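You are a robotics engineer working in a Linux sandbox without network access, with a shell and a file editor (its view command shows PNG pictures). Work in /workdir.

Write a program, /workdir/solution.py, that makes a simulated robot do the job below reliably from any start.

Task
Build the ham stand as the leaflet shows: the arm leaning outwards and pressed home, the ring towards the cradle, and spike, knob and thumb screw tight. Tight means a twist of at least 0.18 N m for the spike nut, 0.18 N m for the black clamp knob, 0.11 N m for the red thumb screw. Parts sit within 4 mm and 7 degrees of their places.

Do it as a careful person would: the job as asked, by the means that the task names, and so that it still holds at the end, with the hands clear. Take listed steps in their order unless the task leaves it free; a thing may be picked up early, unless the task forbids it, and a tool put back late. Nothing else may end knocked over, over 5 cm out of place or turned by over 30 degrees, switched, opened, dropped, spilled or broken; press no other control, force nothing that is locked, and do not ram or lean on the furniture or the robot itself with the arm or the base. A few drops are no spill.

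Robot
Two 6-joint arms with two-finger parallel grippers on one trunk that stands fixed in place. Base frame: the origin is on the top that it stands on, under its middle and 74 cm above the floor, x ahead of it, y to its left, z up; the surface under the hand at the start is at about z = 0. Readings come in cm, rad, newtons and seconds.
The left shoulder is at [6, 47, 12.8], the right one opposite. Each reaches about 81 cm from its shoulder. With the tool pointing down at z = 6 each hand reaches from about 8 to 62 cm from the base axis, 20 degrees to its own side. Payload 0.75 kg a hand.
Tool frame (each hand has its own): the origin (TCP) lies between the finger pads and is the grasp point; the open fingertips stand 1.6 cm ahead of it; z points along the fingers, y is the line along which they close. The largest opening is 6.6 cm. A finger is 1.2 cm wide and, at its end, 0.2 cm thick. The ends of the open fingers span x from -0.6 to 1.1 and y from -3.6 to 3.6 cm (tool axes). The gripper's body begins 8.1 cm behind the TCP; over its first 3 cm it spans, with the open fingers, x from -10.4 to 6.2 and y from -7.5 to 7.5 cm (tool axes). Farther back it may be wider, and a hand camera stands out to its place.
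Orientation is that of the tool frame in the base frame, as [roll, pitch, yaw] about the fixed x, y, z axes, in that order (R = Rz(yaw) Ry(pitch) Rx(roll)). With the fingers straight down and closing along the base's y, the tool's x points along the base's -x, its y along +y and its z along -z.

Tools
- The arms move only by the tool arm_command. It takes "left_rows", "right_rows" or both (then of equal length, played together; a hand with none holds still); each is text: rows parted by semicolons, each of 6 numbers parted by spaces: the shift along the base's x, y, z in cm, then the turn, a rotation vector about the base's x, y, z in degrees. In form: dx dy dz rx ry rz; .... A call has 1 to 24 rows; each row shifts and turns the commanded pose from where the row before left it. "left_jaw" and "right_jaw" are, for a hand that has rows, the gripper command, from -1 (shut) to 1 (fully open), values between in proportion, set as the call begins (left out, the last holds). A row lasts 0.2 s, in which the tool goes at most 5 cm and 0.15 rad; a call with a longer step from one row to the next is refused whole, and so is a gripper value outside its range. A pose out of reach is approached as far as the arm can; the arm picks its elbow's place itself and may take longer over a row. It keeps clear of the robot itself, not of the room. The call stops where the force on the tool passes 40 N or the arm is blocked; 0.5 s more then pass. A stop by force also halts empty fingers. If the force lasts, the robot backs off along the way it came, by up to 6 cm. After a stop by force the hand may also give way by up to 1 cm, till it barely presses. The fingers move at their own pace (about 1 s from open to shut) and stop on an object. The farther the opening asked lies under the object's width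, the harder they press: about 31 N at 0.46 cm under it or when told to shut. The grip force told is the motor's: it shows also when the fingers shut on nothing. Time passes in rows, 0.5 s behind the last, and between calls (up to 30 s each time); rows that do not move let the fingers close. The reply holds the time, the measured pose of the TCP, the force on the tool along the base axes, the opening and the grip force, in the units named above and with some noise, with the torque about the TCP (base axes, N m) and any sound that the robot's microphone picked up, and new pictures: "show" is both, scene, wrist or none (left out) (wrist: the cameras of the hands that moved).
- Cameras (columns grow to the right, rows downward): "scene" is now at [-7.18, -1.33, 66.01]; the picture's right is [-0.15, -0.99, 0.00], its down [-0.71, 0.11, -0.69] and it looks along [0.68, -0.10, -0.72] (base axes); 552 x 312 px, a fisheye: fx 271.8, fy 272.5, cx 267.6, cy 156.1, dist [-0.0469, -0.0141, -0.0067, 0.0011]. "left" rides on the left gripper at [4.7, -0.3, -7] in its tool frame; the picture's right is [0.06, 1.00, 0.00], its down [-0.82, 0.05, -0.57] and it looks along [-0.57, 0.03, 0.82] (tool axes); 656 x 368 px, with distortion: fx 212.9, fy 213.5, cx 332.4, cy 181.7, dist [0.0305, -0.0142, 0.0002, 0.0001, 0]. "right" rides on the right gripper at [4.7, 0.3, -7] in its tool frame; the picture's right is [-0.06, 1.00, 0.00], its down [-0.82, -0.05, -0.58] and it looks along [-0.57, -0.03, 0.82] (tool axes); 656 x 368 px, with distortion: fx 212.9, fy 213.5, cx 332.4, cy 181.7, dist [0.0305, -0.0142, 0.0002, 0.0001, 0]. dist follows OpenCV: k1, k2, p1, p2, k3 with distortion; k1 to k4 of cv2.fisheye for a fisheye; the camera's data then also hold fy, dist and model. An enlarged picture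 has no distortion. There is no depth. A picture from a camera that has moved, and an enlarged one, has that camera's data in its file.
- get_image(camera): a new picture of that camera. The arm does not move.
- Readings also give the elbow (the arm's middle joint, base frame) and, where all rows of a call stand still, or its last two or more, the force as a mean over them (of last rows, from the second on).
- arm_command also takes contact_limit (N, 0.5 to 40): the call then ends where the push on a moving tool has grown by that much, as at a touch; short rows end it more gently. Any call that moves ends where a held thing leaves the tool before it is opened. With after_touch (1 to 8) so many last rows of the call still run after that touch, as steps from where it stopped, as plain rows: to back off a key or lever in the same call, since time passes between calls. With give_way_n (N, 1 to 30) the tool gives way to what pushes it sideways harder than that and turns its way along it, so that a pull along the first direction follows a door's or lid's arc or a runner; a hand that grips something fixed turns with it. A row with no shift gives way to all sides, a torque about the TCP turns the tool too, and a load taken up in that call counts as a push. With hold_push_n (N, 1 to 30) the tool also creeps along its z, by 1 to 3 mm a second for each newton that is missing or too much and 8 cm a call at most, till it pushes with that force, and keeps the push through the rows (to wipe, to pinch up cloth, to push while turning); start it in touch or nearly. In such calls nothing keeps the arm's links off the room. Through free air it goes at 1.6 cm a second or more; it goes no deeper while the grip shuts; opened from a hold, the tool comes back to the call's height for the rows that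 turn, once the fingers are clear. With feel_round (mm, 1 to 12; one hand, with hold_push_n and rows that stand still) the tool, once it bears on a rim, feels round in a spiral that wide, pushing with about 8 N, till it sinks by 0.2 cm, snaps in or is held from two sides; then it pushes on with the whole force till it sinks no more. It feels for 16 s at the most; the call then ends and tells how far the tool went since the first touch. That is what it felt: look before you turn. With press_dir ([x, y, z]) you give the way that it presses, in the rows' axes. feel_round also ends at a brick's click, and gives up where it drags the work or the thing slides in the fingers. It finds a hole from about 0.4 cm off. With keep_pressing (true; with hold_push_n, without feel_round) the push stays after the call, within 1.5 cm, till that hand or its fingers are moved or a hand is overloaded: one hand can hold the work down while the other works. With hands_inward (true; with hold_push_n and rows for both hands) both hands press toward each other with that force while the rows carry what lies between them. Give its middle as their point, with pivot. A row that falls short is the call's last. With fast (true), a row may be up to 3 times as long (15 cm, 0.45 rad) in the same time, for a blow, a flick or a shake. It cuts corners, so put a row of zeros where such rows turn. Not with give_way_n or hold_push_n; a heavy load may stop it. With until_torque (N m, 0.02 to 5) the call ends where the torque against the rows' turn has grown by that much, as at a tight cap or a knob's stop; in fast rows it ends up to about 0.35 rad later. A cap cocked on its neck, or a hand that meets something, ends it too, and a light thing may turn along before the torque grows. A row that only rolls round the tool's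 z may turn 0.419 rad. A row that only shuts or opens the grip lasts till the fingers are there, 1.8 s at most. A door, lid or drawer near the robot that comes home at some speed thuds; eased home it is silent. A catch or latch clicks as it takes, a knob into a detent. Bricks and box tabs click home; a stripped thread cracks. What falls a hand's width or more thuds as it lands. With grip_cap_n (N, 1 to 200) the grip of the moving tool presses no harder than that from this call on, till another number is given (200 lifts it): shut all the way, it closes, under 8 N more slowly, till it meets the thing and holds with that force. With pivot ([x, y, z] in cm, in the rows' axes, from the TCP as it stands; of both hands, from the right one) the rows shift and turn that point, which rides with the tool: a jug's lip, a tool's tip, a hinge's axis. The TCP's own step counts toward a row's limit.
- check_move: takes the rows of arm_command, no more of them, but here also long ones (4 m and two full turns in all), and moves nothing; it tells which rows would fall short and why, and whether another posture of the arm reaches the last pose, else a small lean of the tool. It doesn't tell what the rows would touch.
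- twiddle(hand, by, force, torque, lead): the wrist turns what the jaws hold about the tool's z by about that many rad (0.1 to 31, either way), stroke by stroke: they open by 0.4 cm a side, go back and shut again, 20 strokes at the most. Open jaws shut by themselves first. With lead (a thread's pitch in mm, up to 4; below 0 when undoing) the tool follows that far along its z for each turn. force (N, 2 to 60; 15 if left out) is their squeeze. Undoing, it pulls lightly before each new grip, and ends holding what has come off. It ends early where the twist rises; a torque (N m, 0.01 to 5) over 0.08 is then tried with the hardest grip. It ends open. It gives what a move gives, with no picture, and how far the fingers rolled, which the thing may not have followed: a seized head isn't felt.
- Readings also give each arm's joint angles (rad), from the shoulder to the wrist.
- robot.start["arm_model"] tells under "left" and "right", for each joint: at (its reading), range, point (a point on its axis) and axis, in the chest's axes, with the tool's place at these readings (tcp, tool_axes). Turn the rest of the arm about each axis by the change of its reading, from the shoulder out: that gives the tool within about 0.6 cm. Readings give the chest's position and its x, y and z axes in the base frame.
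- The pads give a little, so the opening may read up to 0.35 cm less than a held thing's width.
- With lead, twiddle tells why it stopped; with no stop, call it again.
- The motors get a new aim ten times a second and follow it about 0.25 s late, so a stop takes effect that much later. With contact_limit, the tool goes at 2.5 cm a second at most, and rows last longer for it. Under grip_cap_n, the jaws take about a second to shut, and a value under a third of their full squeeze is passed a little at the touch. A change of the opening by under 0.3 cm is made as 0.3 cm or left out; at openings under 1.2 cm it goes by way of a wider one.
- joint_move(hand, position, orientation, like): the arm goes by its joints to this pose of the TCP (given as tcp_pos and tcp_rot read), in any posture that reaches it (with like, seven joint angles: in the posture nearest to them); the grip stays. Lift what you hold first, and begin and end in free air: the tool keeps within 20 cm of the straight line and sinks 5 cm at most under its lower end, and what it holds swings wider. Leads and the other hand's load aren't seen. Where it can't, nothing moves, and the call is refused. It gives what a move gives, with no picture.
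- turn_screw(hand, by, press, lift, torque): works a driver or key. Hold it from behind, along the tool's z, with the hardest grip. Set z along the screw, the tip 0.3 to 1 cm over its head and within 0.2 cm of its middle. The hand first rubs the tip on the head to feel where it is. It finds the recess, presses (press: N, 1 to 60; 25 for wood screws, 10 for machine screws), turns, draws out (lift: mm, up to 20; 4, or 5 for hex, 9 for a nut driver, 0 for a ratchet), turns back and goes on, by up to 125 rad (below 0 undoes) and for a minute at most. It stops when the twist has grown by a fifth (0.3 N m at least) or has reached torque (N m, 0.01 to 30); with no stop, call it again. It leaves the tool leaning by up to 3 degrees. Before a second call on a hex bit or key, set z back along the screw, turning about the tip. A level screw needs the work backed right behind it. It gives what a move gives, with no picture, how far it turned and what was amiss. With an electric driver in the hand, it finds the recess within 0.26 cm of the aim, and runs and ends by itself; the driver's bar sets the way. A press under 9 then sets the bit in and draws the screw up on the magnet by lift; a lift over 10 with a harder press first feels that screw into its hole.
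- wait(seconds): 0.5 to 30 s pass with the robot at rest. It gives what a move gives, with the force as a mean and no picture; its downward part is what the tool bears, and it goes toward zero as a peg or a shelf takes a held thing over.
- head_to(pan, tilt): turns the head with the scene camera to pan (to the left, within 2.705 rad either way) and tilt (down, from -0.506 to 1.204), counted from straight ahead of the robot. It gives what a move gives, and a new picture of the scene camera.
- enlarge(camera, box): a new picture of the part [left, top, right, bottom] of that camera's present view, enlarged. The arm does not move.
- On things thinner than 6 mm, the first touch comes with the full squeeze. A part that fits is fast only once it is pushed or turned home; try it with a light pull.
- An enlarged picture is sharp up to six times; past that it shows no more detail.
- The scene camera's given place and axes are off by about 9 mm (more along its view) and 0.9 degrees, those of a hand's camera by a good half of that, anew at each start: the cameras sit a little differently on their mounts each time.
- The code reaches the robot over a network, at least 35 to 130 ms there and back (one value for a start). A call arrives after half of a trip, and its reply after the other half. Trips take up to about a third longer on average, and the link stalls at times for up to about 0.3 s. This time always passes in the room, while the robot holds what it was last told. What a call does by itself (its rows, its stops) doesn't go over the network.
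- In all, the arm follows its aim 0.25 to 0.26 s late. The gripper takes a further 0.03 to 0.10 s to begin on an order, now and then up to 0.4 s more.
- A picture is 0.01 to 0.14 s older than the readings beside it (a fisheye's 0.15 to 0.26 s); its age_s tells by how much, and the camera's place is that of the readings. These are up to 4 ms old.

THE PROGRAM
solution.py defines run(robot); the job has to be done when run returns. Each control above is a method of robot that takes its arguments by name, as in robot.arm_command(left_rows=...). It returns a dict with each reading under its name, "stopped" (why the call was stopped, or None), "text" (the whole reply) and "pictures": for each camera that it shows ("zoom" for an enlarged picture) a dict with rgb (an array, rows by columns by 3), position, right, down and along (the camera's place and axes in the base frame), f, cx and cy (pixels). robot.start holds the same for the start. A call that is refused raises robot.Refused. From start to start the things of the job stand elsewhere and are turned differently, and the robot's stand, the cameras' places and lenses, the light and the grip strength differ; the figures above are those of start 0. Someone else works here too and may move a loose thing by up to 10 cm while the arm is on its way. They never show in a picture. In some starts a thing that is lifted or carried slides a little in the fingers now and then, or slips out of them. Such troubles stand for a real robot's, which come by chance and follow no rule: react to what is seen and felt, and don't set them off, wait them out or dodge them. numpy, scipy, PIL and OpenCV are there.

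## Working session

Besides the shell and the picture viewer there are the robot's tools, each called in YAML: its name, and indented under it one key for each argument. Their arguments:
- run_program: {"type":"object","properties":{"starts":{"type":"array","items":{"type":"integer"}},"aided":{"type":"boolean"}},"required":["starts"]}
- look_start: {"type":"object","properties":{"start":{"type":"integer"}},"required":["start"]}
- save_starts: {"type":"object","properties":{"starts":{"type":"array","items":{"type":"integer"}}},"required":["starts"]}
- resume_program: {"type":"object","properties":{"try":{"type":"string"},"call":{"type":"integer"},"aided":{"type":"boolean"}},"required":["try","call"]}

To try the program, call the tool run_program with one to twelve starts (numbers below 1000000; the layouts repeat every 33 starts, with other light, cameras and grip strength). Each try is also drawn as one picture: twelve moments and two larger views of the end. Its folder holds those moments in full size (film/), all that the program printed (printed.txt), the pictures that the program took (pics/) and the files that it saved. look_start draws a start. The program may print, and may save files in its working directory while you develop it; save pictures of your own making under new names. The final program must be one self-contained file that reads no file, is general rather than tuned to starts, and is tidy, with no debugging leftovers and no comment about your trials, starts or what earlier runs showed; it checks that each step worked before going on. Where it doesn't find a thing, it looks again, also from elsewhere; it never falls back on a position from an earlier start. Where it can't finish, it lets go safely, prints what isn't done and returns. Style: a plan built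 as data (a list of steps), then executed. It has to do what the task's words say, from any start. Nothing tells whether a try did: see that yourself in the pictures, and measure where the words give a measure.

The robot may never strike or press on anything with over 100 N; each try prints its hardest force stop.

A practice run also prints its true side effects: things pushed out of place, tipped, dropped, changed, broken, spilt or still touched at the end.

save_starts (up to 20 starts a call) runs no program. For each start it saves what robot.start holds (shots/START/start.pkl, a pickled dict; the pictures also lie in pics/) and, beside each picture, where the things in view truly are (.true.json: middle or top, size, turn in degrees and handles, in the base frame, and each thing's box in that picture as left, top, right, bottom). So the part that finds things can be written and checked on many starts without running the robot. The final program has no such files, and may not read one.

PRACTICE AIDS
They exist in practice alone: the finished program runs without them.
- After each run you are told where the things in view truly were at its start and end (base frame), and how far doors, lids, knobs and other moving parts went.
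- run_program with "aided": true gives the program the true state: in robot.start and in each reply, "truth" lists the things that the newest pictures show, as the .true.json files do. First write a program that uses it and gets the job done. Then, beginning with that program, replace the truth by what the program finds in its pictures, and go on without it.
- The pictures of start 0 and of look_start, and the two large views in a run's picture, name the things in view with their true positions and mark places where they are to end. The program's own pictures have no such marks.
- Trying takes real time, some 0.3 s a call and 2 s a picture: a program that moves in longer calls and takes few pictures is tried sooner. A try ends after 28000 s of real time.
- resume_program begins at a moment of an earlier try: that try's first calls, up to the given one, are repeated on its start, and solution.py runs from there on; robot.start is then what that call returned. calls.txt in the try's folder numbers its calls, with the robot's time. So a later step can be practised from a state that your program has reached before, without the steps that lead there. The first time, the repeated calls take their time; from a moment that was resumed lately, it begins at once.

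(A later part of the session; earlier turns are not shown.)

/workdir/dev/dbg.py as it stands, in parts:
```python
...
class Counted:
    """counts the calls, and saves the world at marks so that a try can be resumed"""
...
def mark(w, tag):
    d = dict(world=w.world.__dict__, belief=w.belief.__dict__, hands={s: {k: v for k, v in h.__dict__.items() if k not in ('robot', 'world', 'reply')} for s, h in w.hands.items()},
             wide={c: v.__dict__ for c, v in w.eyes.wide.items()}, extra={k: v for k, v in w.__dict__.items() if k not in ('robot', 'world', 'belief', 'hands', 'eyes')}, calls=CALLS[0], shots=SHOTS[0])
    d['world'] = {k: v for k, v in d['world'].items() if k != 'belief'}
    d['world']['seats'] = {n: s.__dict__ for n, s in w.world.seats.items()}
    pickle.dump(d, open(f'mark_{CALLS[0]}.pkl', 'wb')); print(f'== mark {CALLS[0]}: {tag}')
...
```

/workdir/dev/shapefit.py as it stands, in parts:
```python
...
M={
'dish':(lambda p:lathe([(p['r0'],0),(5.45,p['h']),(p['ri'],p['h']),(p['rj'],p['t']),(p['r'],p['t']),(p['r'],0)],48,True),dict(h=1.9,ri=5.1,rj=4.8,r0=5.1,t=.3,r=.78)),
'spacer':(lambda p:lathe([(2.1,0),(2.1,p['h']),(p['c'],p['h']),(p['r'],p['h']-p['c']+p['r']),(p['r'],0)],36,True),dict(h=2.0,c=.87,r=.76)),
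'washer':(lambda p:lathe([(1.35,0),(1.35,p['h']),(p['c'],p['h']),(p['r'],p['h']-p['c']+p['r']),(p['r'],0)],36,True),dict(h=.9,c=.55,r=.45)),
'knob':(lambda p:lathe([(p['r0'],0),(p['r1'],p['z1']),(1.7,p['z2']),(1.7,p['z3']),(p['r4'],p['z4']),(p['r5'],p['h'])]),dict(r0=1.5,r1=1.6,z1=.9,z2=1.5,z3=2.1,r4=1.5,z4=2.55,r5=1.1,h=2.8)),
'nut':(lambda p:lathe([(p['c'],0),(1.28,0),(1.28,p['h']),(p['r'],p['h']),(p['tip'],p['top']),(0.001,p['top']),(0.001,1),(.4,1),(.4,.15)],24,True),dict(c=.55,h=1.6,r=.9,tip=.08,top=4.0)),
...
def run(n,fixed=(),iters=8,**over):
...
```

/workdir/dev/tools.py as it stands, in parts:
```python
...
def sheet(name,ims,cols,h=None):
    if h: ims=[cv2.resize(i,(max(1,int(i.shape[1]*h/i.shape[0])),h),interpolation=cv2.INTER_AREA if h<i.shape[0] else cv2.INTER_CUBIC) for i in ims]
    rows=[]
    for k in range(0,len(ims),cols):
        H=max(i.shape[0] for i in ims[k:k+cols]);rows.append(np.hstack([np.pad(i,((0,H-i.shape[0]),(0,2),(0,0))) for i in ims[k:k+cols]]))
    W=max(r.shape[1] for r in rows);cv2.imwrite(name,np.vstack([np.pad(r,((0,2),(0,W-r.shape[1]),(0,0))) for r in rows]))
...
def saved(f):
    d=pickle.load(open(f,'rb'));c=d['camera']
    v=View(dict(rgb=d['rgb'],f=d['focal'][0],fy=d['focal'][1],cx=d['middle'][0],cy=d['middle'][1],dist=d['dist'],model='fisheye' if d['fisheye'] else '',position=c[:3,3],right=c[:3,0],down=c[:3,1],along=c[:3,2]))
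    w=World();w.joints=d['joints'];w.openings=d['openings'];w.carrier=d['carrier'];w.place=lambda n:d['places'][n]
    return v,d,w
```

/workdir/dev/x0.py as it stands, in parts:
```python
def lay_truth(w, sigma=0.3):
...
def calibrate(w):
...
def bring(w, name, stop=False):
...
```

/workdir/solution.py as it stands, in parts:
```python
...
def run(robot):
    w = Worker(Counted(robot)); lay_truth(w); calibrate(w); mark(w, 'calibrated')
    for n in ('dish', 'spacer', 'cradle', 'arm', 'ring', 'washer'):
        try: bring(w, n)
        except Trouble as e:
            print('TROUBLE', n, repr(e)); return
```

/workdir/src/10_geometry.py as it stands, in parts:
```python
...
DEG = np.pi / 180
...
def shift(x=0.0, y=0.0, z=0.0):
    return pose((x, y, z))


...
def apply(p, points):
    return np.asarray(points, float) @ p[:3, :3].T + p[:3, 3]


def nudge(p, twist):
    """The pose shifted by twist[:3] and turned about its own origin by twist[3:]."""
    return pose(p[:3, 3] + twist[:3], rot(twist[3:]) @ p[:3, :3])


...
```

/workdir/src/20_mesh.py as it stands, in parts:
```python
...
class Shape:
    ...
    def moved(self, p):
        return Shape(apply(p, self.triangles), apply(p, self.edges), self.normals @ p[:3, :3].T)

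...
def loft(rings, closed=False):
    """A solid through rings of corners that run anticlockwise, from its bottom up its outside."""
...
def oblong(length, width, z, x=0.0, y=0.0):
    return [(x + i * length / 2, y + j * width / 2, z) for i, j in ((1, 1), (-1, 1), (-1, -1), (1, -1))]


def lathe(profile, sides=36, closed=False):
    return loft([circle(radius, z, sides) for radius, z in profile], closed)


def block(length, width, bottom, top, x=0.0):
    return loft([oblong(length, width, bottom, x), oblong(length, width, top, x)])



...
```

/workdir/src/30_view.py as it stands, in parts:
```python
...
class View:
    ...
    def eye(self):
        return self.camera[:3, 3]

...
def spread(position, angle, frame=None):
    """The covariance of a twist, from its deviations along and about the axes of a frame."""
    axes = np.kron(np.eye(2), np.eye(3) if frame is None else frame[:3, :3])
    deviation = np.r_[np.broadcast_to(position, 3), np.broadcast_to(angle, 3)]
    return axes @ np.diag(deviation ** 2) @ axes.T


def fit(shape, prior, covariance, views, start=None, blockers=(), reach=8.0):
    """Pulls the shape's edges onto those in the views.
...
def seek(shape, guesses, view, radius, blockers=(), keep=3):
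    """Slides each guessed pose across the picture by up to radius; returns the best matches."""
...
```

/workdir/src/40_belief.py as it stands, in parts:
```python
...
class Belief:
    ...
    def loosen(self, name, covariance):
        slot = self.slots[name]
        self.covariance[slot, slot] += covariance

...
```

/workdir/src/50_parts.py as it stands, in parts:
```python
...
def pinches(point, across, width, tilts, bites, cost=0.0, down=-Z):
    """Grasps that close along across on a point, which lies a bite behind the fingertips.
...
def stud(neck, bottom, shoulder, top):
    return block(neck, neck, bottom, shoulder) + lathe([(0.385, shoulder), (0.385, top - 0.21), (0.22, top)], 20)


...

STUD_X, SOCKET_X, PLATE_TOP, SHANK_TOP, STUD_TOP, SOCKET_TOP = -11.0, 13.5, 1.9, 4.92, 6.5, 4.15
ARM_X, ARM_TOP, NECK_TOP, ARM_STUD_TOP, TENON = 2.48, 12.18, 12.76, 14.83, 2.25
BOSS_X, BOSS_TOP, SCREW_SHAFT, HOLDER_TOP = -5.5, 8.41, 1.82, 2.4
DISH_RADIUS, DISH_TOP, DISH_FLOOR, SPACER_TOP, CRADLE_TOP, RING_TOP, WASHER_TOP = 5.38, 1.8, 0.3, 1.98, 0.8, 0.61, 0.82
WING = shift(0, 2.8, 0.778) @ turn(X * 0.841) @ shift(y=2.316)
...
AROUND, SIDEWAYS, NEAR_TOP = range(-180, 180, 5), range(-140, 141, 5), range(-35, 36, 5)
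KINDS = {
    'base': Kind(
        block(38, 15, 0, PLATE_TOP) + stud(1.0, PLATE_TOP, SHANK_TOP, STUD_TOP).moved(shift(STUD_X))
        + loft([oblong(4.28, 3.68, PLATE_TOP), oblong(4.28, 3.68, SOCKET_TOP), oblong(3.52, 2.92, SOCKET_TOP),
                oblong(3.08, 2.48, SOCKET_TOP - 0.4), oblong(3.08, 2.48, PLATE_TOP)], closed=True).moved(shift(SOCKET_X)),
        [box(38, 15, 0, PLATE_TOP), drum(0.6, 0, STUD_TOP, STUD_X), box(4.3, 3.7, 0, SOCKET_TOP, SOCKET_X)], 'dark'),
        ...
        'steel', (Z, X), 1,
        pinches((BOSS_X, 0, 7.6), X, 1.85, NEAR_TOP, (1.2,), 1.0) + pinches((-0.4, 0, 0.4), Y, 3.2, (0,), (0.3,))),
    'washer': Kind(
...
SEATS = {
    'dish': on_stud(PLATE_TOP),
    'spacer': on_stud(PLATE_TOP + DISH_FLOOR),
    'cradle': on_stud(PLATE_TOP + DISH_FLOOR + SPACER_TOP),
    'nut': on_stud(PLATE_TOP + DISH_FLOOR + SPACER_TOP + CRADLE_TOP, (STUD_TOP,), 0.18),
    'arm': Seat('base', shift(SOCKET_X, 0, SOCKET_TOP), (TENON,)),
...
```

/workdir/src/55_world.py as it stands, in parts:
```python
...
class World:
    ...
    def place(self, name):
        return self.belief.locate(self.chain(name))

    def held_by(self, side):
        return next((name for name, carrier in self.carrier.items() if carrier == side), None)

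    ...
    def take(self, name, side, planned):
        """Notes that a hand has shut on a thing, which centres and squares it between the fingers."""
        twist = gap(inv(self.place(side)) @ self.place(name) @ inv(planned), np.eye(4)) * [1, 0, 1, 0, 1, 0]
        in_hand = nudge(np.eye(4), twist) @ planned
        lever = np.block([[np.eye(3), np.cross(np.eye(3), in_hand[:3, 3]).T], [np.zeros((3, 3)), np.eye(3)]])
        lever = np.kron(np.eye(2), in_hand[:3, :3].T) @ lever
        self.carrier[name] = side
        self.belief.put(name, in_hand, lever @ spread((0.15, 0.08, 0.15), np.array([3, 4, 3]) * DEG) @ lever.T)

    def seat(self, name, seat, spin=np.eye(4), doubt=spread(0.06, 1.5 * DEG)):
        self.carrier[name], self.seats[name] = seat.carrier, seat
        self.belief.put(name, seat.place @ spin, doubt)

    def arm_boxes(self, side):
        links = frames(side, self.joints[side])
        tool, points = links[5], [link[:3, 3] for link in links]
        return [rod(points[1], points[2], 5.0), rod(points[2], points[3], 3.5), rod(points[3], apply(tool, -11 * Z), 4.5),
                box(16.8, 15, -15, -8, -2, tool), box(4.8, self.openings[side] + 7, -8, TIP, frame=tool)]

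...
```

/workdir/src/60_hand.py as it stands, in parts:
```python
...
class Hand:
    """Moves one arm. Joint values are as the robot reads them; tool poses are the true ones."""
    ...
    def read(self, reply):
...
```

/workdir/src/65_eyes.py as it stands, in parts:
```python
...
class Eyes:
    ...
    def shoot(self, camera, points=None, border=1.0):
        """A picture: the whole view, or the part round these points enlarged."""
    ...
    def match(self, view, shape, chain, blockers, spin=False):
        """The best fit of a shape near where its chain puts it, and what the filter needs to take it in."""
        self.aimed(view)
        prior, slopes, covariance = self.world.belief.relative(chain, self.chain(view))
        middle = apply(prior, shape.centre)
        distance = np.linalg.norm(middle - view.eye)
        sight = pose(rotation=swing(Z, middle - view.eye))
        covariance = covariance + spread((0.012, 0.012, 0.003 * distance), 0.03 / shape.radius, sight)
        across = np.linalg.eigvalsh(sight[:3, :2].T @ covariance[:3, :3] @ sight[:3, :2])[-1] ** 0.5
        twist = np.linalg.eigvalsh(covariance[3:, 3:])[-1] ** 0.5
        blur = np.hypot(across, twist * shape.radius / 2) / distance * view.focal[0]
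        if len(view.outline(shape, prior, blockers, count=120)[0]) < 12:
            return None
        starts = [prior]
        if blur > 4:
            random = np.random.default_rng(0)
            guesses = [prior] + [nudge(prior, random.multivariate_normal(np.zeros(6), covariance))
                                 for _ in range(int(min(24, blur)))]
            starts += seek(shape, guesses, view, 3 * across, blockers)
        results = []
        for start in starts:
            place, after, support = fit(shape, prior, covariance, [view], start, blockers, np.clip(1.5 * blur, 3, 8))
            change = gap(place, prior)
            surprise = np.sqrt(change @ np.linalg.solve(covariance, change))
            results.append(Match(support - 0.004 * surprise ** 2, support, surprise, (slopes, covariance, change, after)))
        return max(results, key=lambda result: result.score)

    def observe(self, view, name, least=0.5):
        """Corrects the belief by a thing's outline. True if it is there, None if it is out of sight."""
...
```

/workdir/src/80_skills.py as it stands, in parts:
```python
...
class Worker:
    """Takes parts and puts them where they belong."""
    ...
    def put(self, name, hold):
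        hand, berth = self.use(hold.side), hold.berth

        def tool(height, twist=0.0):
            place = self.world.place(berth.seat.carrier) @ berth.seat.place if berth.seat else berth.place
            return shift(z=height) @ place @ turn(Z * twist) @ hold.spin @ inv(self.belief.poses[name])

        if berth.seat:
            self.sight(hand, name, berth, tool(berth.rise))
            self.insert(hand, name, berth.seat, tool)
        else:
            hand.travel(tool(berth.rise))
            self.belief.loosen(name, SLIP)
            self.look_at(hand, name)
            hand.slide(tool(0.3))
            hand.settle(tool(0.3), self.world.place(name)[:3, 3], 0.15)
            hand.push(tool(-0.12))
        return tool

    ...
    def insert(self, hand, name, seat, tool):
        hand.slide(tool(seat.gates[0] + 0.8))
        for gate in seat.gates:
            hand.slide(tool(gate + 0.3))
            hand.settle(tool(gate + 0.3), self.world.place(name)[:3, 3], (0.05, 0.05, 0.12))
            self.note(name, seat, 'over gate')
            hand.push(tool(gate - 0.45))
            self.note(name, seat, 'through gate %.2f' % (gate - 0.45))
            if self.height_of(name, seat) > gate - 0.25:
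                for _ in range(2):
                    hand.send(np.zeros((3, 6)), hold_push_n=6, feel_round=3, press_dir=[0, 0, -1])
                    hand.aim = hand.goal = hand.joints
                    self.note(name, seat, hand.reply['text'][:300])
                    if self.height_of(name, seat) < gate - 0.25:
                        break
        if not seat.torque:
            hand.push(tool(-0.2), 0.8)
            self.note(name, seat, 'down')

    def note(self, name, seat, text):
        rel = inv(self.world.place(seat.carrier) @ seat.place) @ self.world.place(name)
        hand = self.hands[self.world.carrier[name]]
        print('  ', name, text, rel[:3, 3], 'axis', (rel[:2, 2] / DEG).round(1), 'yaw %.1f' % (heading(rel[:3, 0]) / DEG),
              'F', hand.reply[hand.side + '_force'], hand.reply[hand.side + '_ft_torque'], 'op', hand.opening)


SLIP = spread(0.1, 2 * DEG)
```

View /workdir/tmp/a.png

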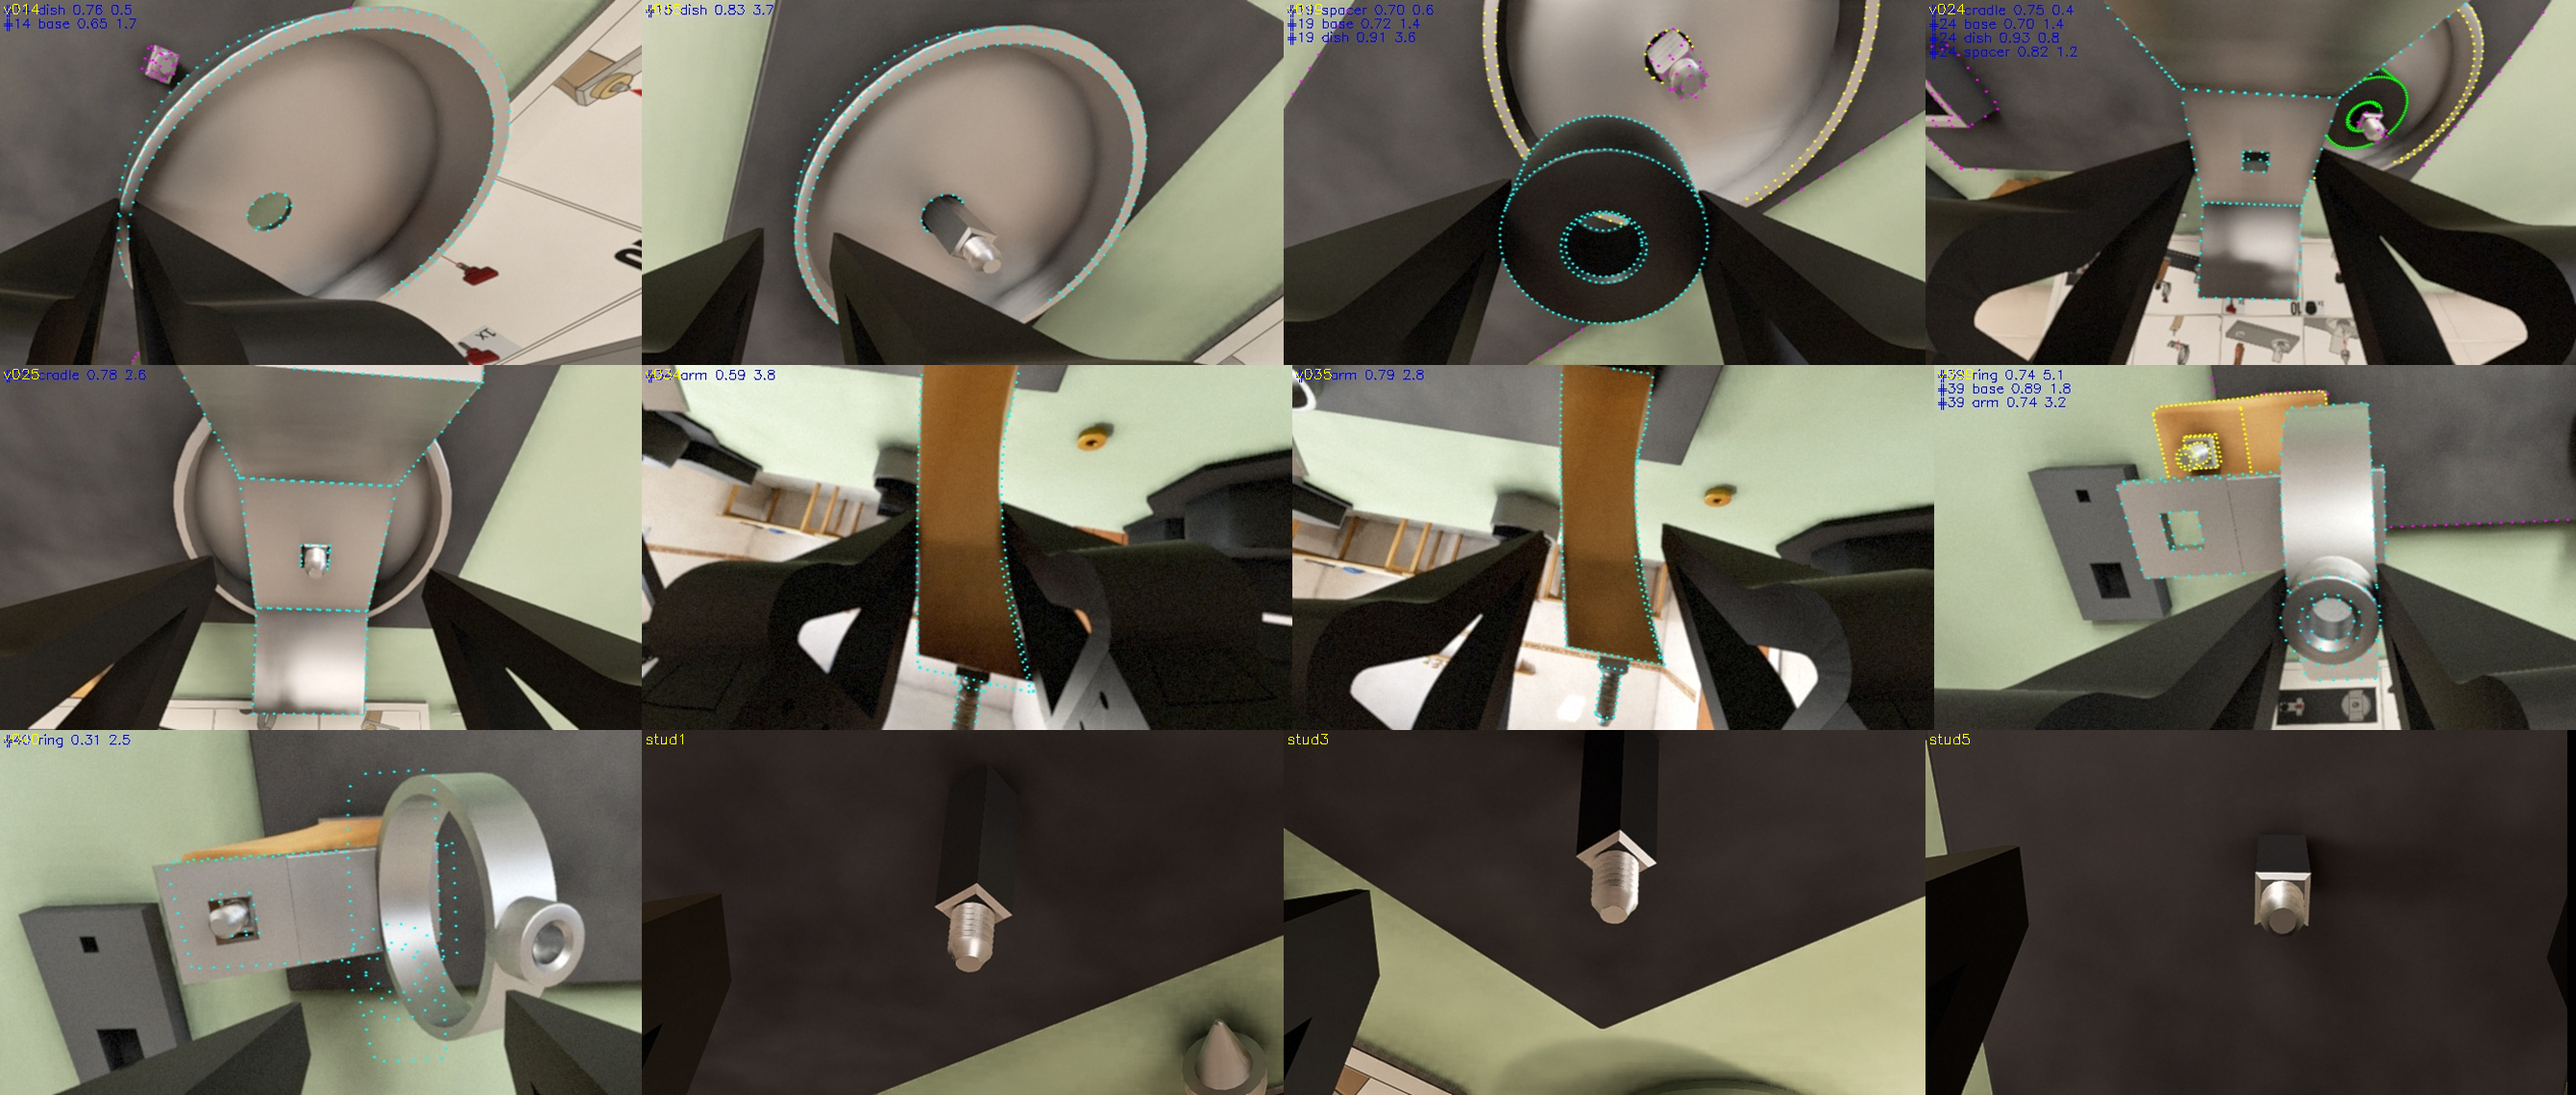

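```bash
cd /workdir
cat > tmp/t.py <<'EOF'
exec(open('/workdir/dev/shapefit.py').read().split("if __name__")[0])
def b2(p):
    st=loft([oblong(p['n'],p['n'],2.4),oblong(p['n'],p['n'],p['s0']),oblong(p['n1'],p['n1'],p['s1'])])+lathe([(p['r'],p['s1']),(p['r'],p['t0']),(p['tip'],p['t1'])],20)
    so=loft([oblong(p['ol'],p['ow'],2.4),oblong(p['ol'],p['ow'],p['h']),oblong(p['ml'],p['mw'],p['h']),oblong(3.08,2.48,p['h']-p['c']),oblong(3.08,2.48,2.4)],closed=True)
    return block(38,15,p['f'],2.4)+st.moved(shift(p['sx']))+so.moved(shift(p['ox']))
M['base']=(b2,dict(n=1.,s0=5.35,n1=.8,s1=5.48,r=.385,t0=6.79,tip=.22,t1=7.,ol=4.28,ow=3.68,h=4.65,ml=3.52,mw=2.92,c=.4,f=.5,sx=-11,ox=13.5))
_data=data
def data(n):
    out=_data(n)
    for run in('014_start0','014_start9'):
        for k,f in enumerate(sorted(glob.glob(f'runs/{run}/v*_{n}.pkl'))):
            v,d,w=saved(f);out.append((v,d,f))
    return out
_init=init
def init(n,S,v,t):
    if 'place' in t: return fit(S,t['place']@shift(z=-.5),spread(.3,1*DEG),[v],reach=3)
    return _init(n,S,v,t)
a=run('base');sheet('tmp/a.png',a[:16],4,330)
EOF
time python tmp/t.py
```

```text
base {'n': 1.01, 's0': 5.431, 'n1': 0.962, 's1': 5.477, 'r': 0.339, 't0': 6.722, 'tip': 0.186, 't1': 6.899, 'ol': 4.262, 'ow': 3.657, 'h': 4.657, 'ml': 3.48, 'mw': 2.879, 'c': 0.527, 'f': 0.574, 'sx': -11.034, 'ox': 13.531} [0.56 0.67 0.65 0.7  0.64 0.74 0.79 0.56 0.64 0.73 0.69 0.55 0.72 0.75 0.71 0.72 0.79 0.75 0.8  0.72 0.57 0.72 0.81 0.81 0.73 0.64 0.7  0.68 0.82 0.87 0.7  0.78 0.83 0.8  0.52 0.7  0.74 0.61 0.62
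 0.73 0.8  0.78 0.77 0.53]
real	0m7.444s
user	0m12.035s
sys	0m0.221s
```

View /workdir/tmp/a.png

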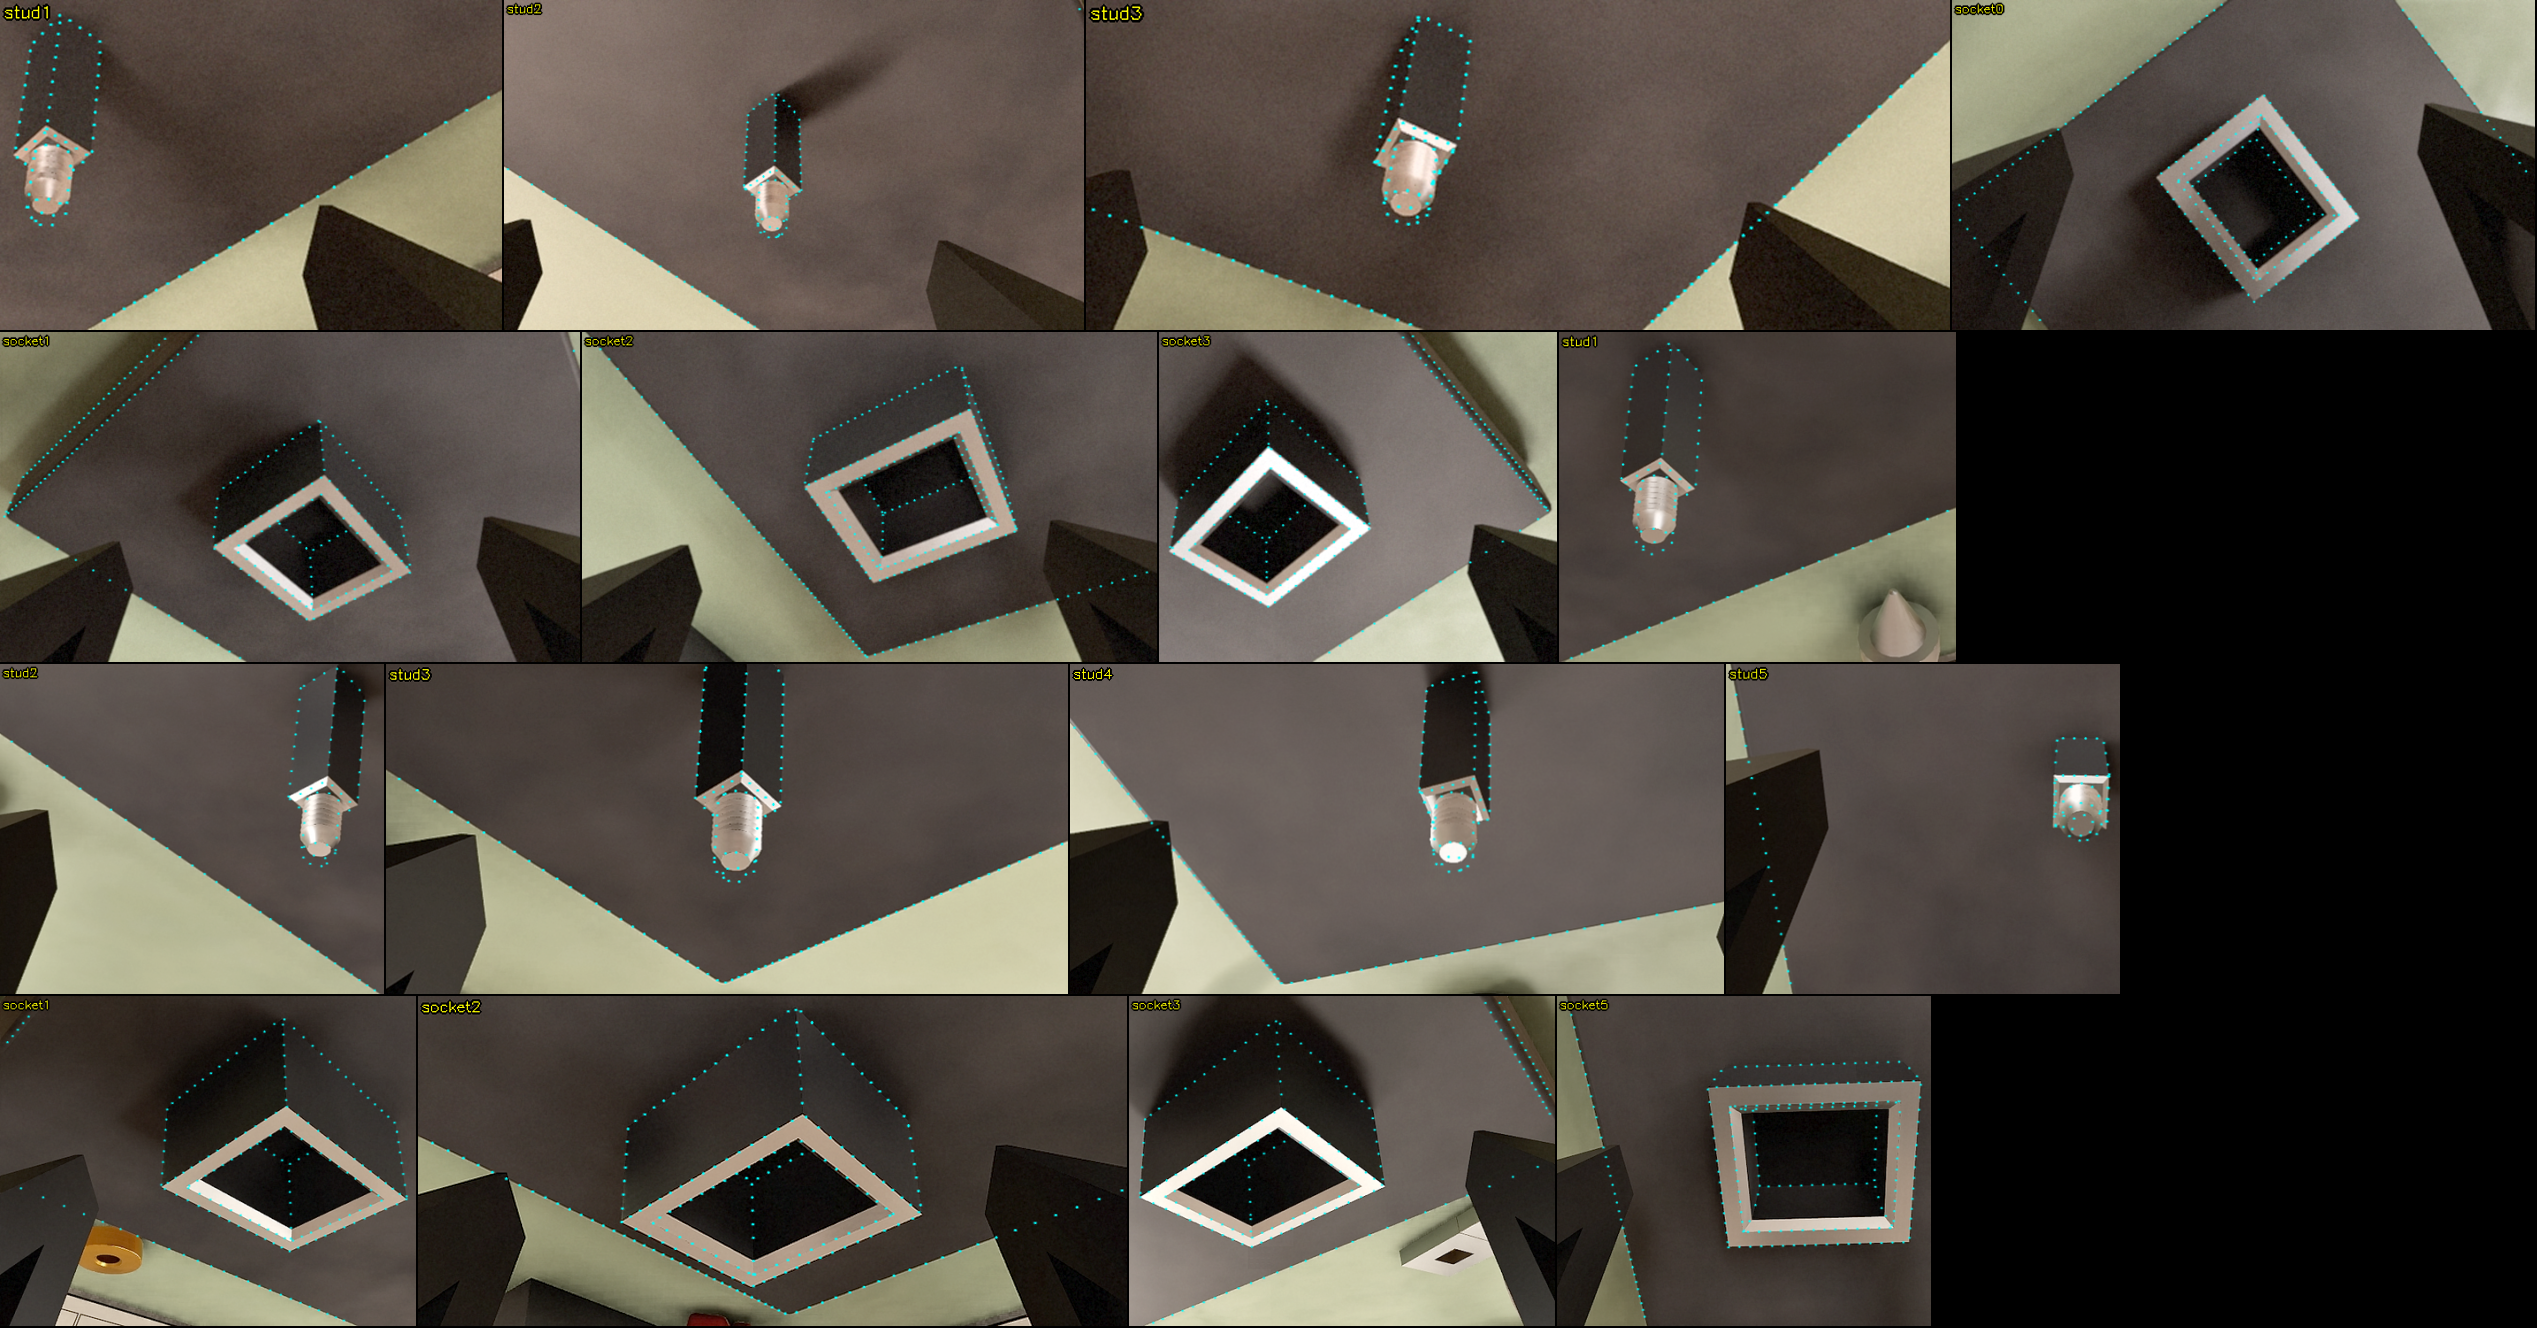

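```bash
cd /workdir && sed -i "s/s0=5.35,n1=.8,s1=5.48,r=.385,t0=6.79,tip=.22,t1=7./s0=5.38,n1=.78,s1=5.5,r=.39,t0=6.27,tip=.22,t1=6.5/; s/a\[:16\],4,330/a[:3]+a[7:12],4,500/" tmp/t.py && python tmp/t.py | head -1 | cut -c1-300
```

```text
base {'n': 1.012, 's0': 5.435, 'n1': 0.836, 's1': 5.558, 'r': 0.401, 't0': 6.356, 'tip': 0.235, 't1': 6.653, 'ol': 4.262, 'ow': 3.656, 'h': 4.658, 'ml': 3.48, 'mw': 2.878, 'c': 0.528, 'f': 0.575, 'sx': -11.032, 'ox': 13.531} [0.72 0.89 0.77 0.69 0.64 0.74 0.79 0.74 0.84 0.93 0.82 0.67 0.73 0.75 0.72
```

View /workdir/tmp/a.png

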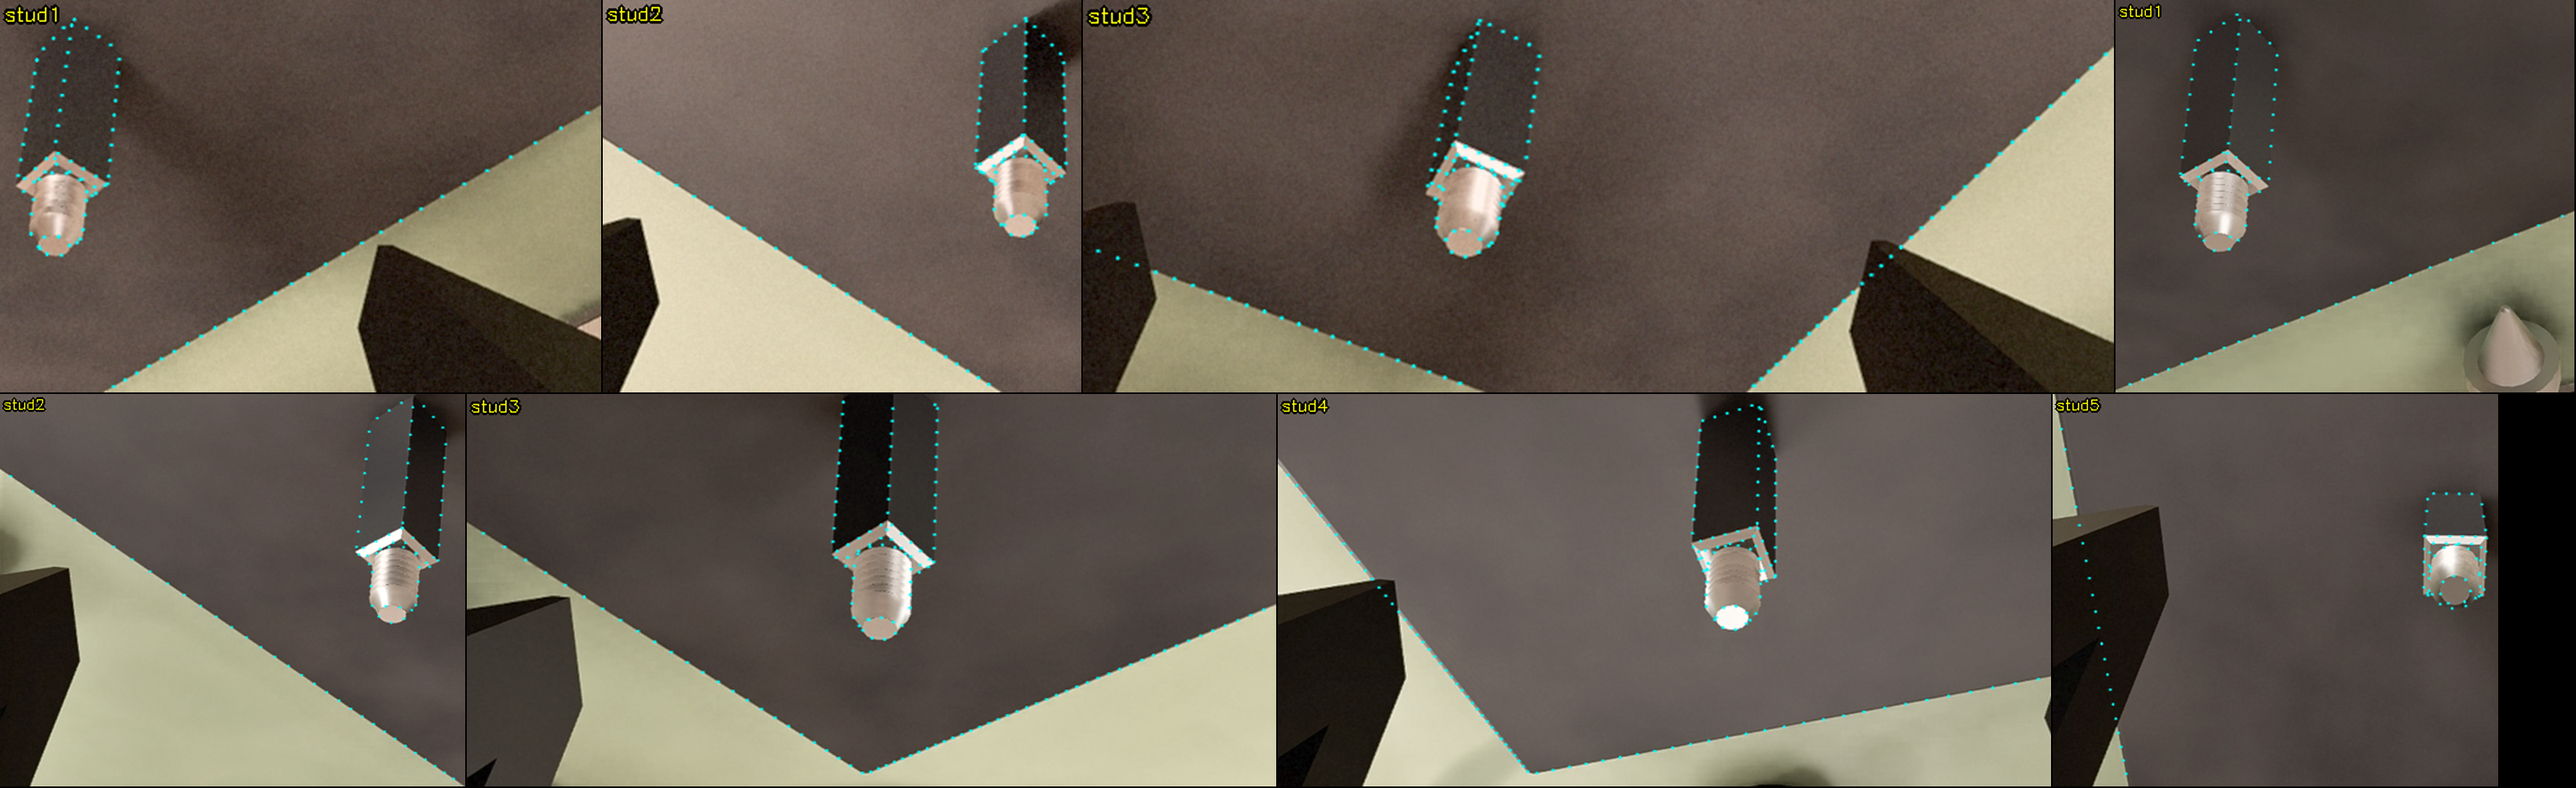

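```bash
cd /workdir && python - <<'EOF'
s=open('src/50_parts.py').read()
s=s.replace('''    return block(neck, neck, bottom, shoulder) + lathe([(0.385, shoulder), (0.385, top - 0.21), (0.22, top)], 20)
''','''    return (loft([oblong(neck, neck, bottom), oblong(neck, neck, shoulder - 0.12),
                  oblong(neck - 0.17, neck - 0.17, shoulder)])
            + lathe([(0.395, shoulder), (0.395, top - 0.29), (0.235, top)], 20))
''')
s=s.replace("-11.0, 13.5, 1.9, 4.92, 6.5, 4.15","-11.0, 13.5, 2.35, 5.48, 6.57, 4.6")
s=s.replace("2.48, 12.18, 12.76, 14.83, 2.25","2.48, 12.18, 12.8, 14.83, 2.25")
s=s.replace("5.38, 1.8, 0.3, 1.98,","5.38, 1.8, 0.32, 2.0,")
s=s.replace("block(38, 15, 0, PLATE_TOP) + stud(","block(38, 15, 0.5, PLATE_TOP) + block(1, 1, 0, 0.5) + stud(")
s=s.replace('''loft([oblong(4.28, 3.68, PLATE_TOP), oblong(4.28, 3.68, SOCKET_TOP), oblong(3.52, 2.92, SOCKET_TOP),
                oblong(3.08, 2.48, SOCKET_TOP - 0.4)''','''loft([oblong(4.26, 3.66, PLATE_TOP), oblong(4.26, 3.66, SOCKET_TOP), oblong(3.48, 2.88, SOCKET_TOP),
                oblong(3.08, 2.48, SOCKET_TOP - 0.5)''')
s=s.replace("pinches((BOSS_X, 0, 7.6), X, 1.85, NEAR_TOP, (1.2,), 1.0) + pinches((-0.4, 0, 0.4), Y, 3.2, (0,), (0.3,))),",
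 "pinches((BOSS_X, 0, 7.6), X, 1.85, NEAR_TOP, (1.2,), 6.0)\n        + [grasp for grasp in pinches((0, 0, 0.4), Y, 3.2, range(-30, 1, 5), (0.3,)) if grasp.tool[0, 0] > 0]),")
open('src/50_parts.py','w').write(s)
s=open('src/65_eyes.py').read()
s=s.replace('''        starts = [prior]
''','''        starts = [(prior, 2.5)] + [(prior, min(8, 1.5 * blur))] * (blur > 2.5)
''').replace("starts += seek(shape, guesses, view, 3 * across, blockers)","starts += [(start, 6) for start in seek(shape, guesses, view, 3 * across, blockers)]")
s=s.replace("for start in starts:","for start, reach in starts:").replace("blockers, np.clip(1.5 * blur, 3, 8))","blockers, reach)").replace("* (blur > 2.5)","* int(blur > 2.5)")
open('src/65_eyes.py','w').write(s)
s=open('src/55_world.py').read()
a=s.index("        in_hand = nudge(np.eye(4), twist) @ planned"); b=s.index("    def seat(")
s=s[:a]+'''        self.carrier[name] = side
        self.belief.put(name, nudge(np.eye(4), twist) @ planned, 0.0)
        self.may_slip(name, (0.15, 0.08, 0.15), (3, 4, 3))

    def may_slip(self, name, shifts=(0.1, 0.02, 0.1), degrees=(0.7, 2, 0.7)):
        """Allows for a held thing to have moved between the fingertips."""
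        in_hand = self.belief.poses[name]
        lever = np.block([[np.eye(3), np.cross(np.eye(3), in_hand[:3, 3] - Z).T], [np.zeros((3, 3)), np.eye(3)]])
        lever = np.kron(np.eye(2), in_hand[:3, :3].T) @ lever
        self.belief.loosen(name, lever @ spread(shifts, np.array(degrees) * DEG) @ lever.T)

'''+s[b:]
open('src/55_world.py','w').write(s)
s=open('src/80_skills.py').read()
s=s.replace("self.belief.loosen(name, SLIP)","self.world.may_slip(name)").replace("\n\nSLIP = spread(0.1, 2 * DEG)\n","")
s=s.replace("hand.reply['text'][:300]","'felt'")
open('src/80_skills.py','w').write(s)
s=open('dev/dbg.py').read()
s+='''LOG = []
_send = Hand.send
def send_dbg(self, rows, opening=None, **o):
    before = dict(q0=self.joints, aim0=self.aim); r = _send(self, rows, opening, **o); p = self.reply; s = self.side
    LOG.append(dict(before, n=CALLS[0], side=s, rows=np.array(rows), opening=opening, o=o, q=self.joints, goal=self.goal, told=self.told, stopped=r, held=self.world.held_by(s),
                    w=np.r_[p[s + '_force'], p[s + '_ft_torque']], mean=p.get(s + '_mean force'), op=self.opening))
    return r
Hand.send = send_dbg
def dump(): pickle.dump(LOG, open('log.pkl', 'wb'))
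def extra_text(r): return ' | '.join(l for l in r['text'].split('\\n') if not l.startswith(('left_', 'right_', 'clock', 'chest', 'head')))
'''
open('dev/dbg.py','w').write(s)
EOF
python - <<'EOF'
exec(open('/workdir/dev/tools.py').read())
for g in KINDS['ring'].grasps[-8:]: print(g.tool[:3,3],g.tool[:3,0],g.tool[:3,2])
EOF
cat > dev/x1.py <<'EOF'
def run(robot):
    w = Worker(Counted(robot)); lay_truth(w); calibrate(w); mark(w, 'calibrated')
    try:
        for n in ('dish', 'spacer', 'cradle'): bring(w, n)
        hand, hold, tool = bring(w, 'nut', True); mark(w, 'nut on stud')
        for by, torque in ((3, 0.3), (25, 0.3), (25, 0.3)):
            r = w.robot.twiddle(hand=hand.side, by=by, force=20, torque=torque, lead=1.25); hand.read(r); hand.aim = hand.goal = hand.joints
            print(extra_text(r)); w.note('nut', SEATS['nut'], 'twiddled')
            v = w.eyes.shoot(hand.side, apply(w.world.place('nut'), KINDS['nut'].cloud), 2); w.eyes.observe(v, 'cradle')
    except Trouble as e:
        print('TROUBLE', repr(e))
    dump()
EOF
dev/build.sh dev/dbg.py dev/x0.py dev/x1.py
```

```text
[-5.5    0.033  8.111] [ 0.    -0.819 -0.574] [ 0.     0.574 -0.819]
[-0.927  0.     1.366] [ 0.866 -0.     0.5  ] [ 0.5    0.    -0.866]
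[-0.839  0.     1.443] [ 0.906 -0.     0.423] [ 0.423  0.    -0.906]
[-0.745  0.     1.512] [ 0.94  -0.     0.342] [ 0.342  0.    -0.94 ]
[-0.646  0.     1.573] [ 0.966 -0.     0.259] [ 0.259  0.    -0.966]
[-0.541  0.     1.625] [ 0.985 -0.     0.174] [ 0.174  0.    -0.985]
[-0.432  0.     1.667] [ 0.996 -0.     0.087] [ 0.087  0.    -0.996]
[0.  0.  1.7] [ 1. -0.  0.] [ 0.  0. -1.]
1514 solution.py
```

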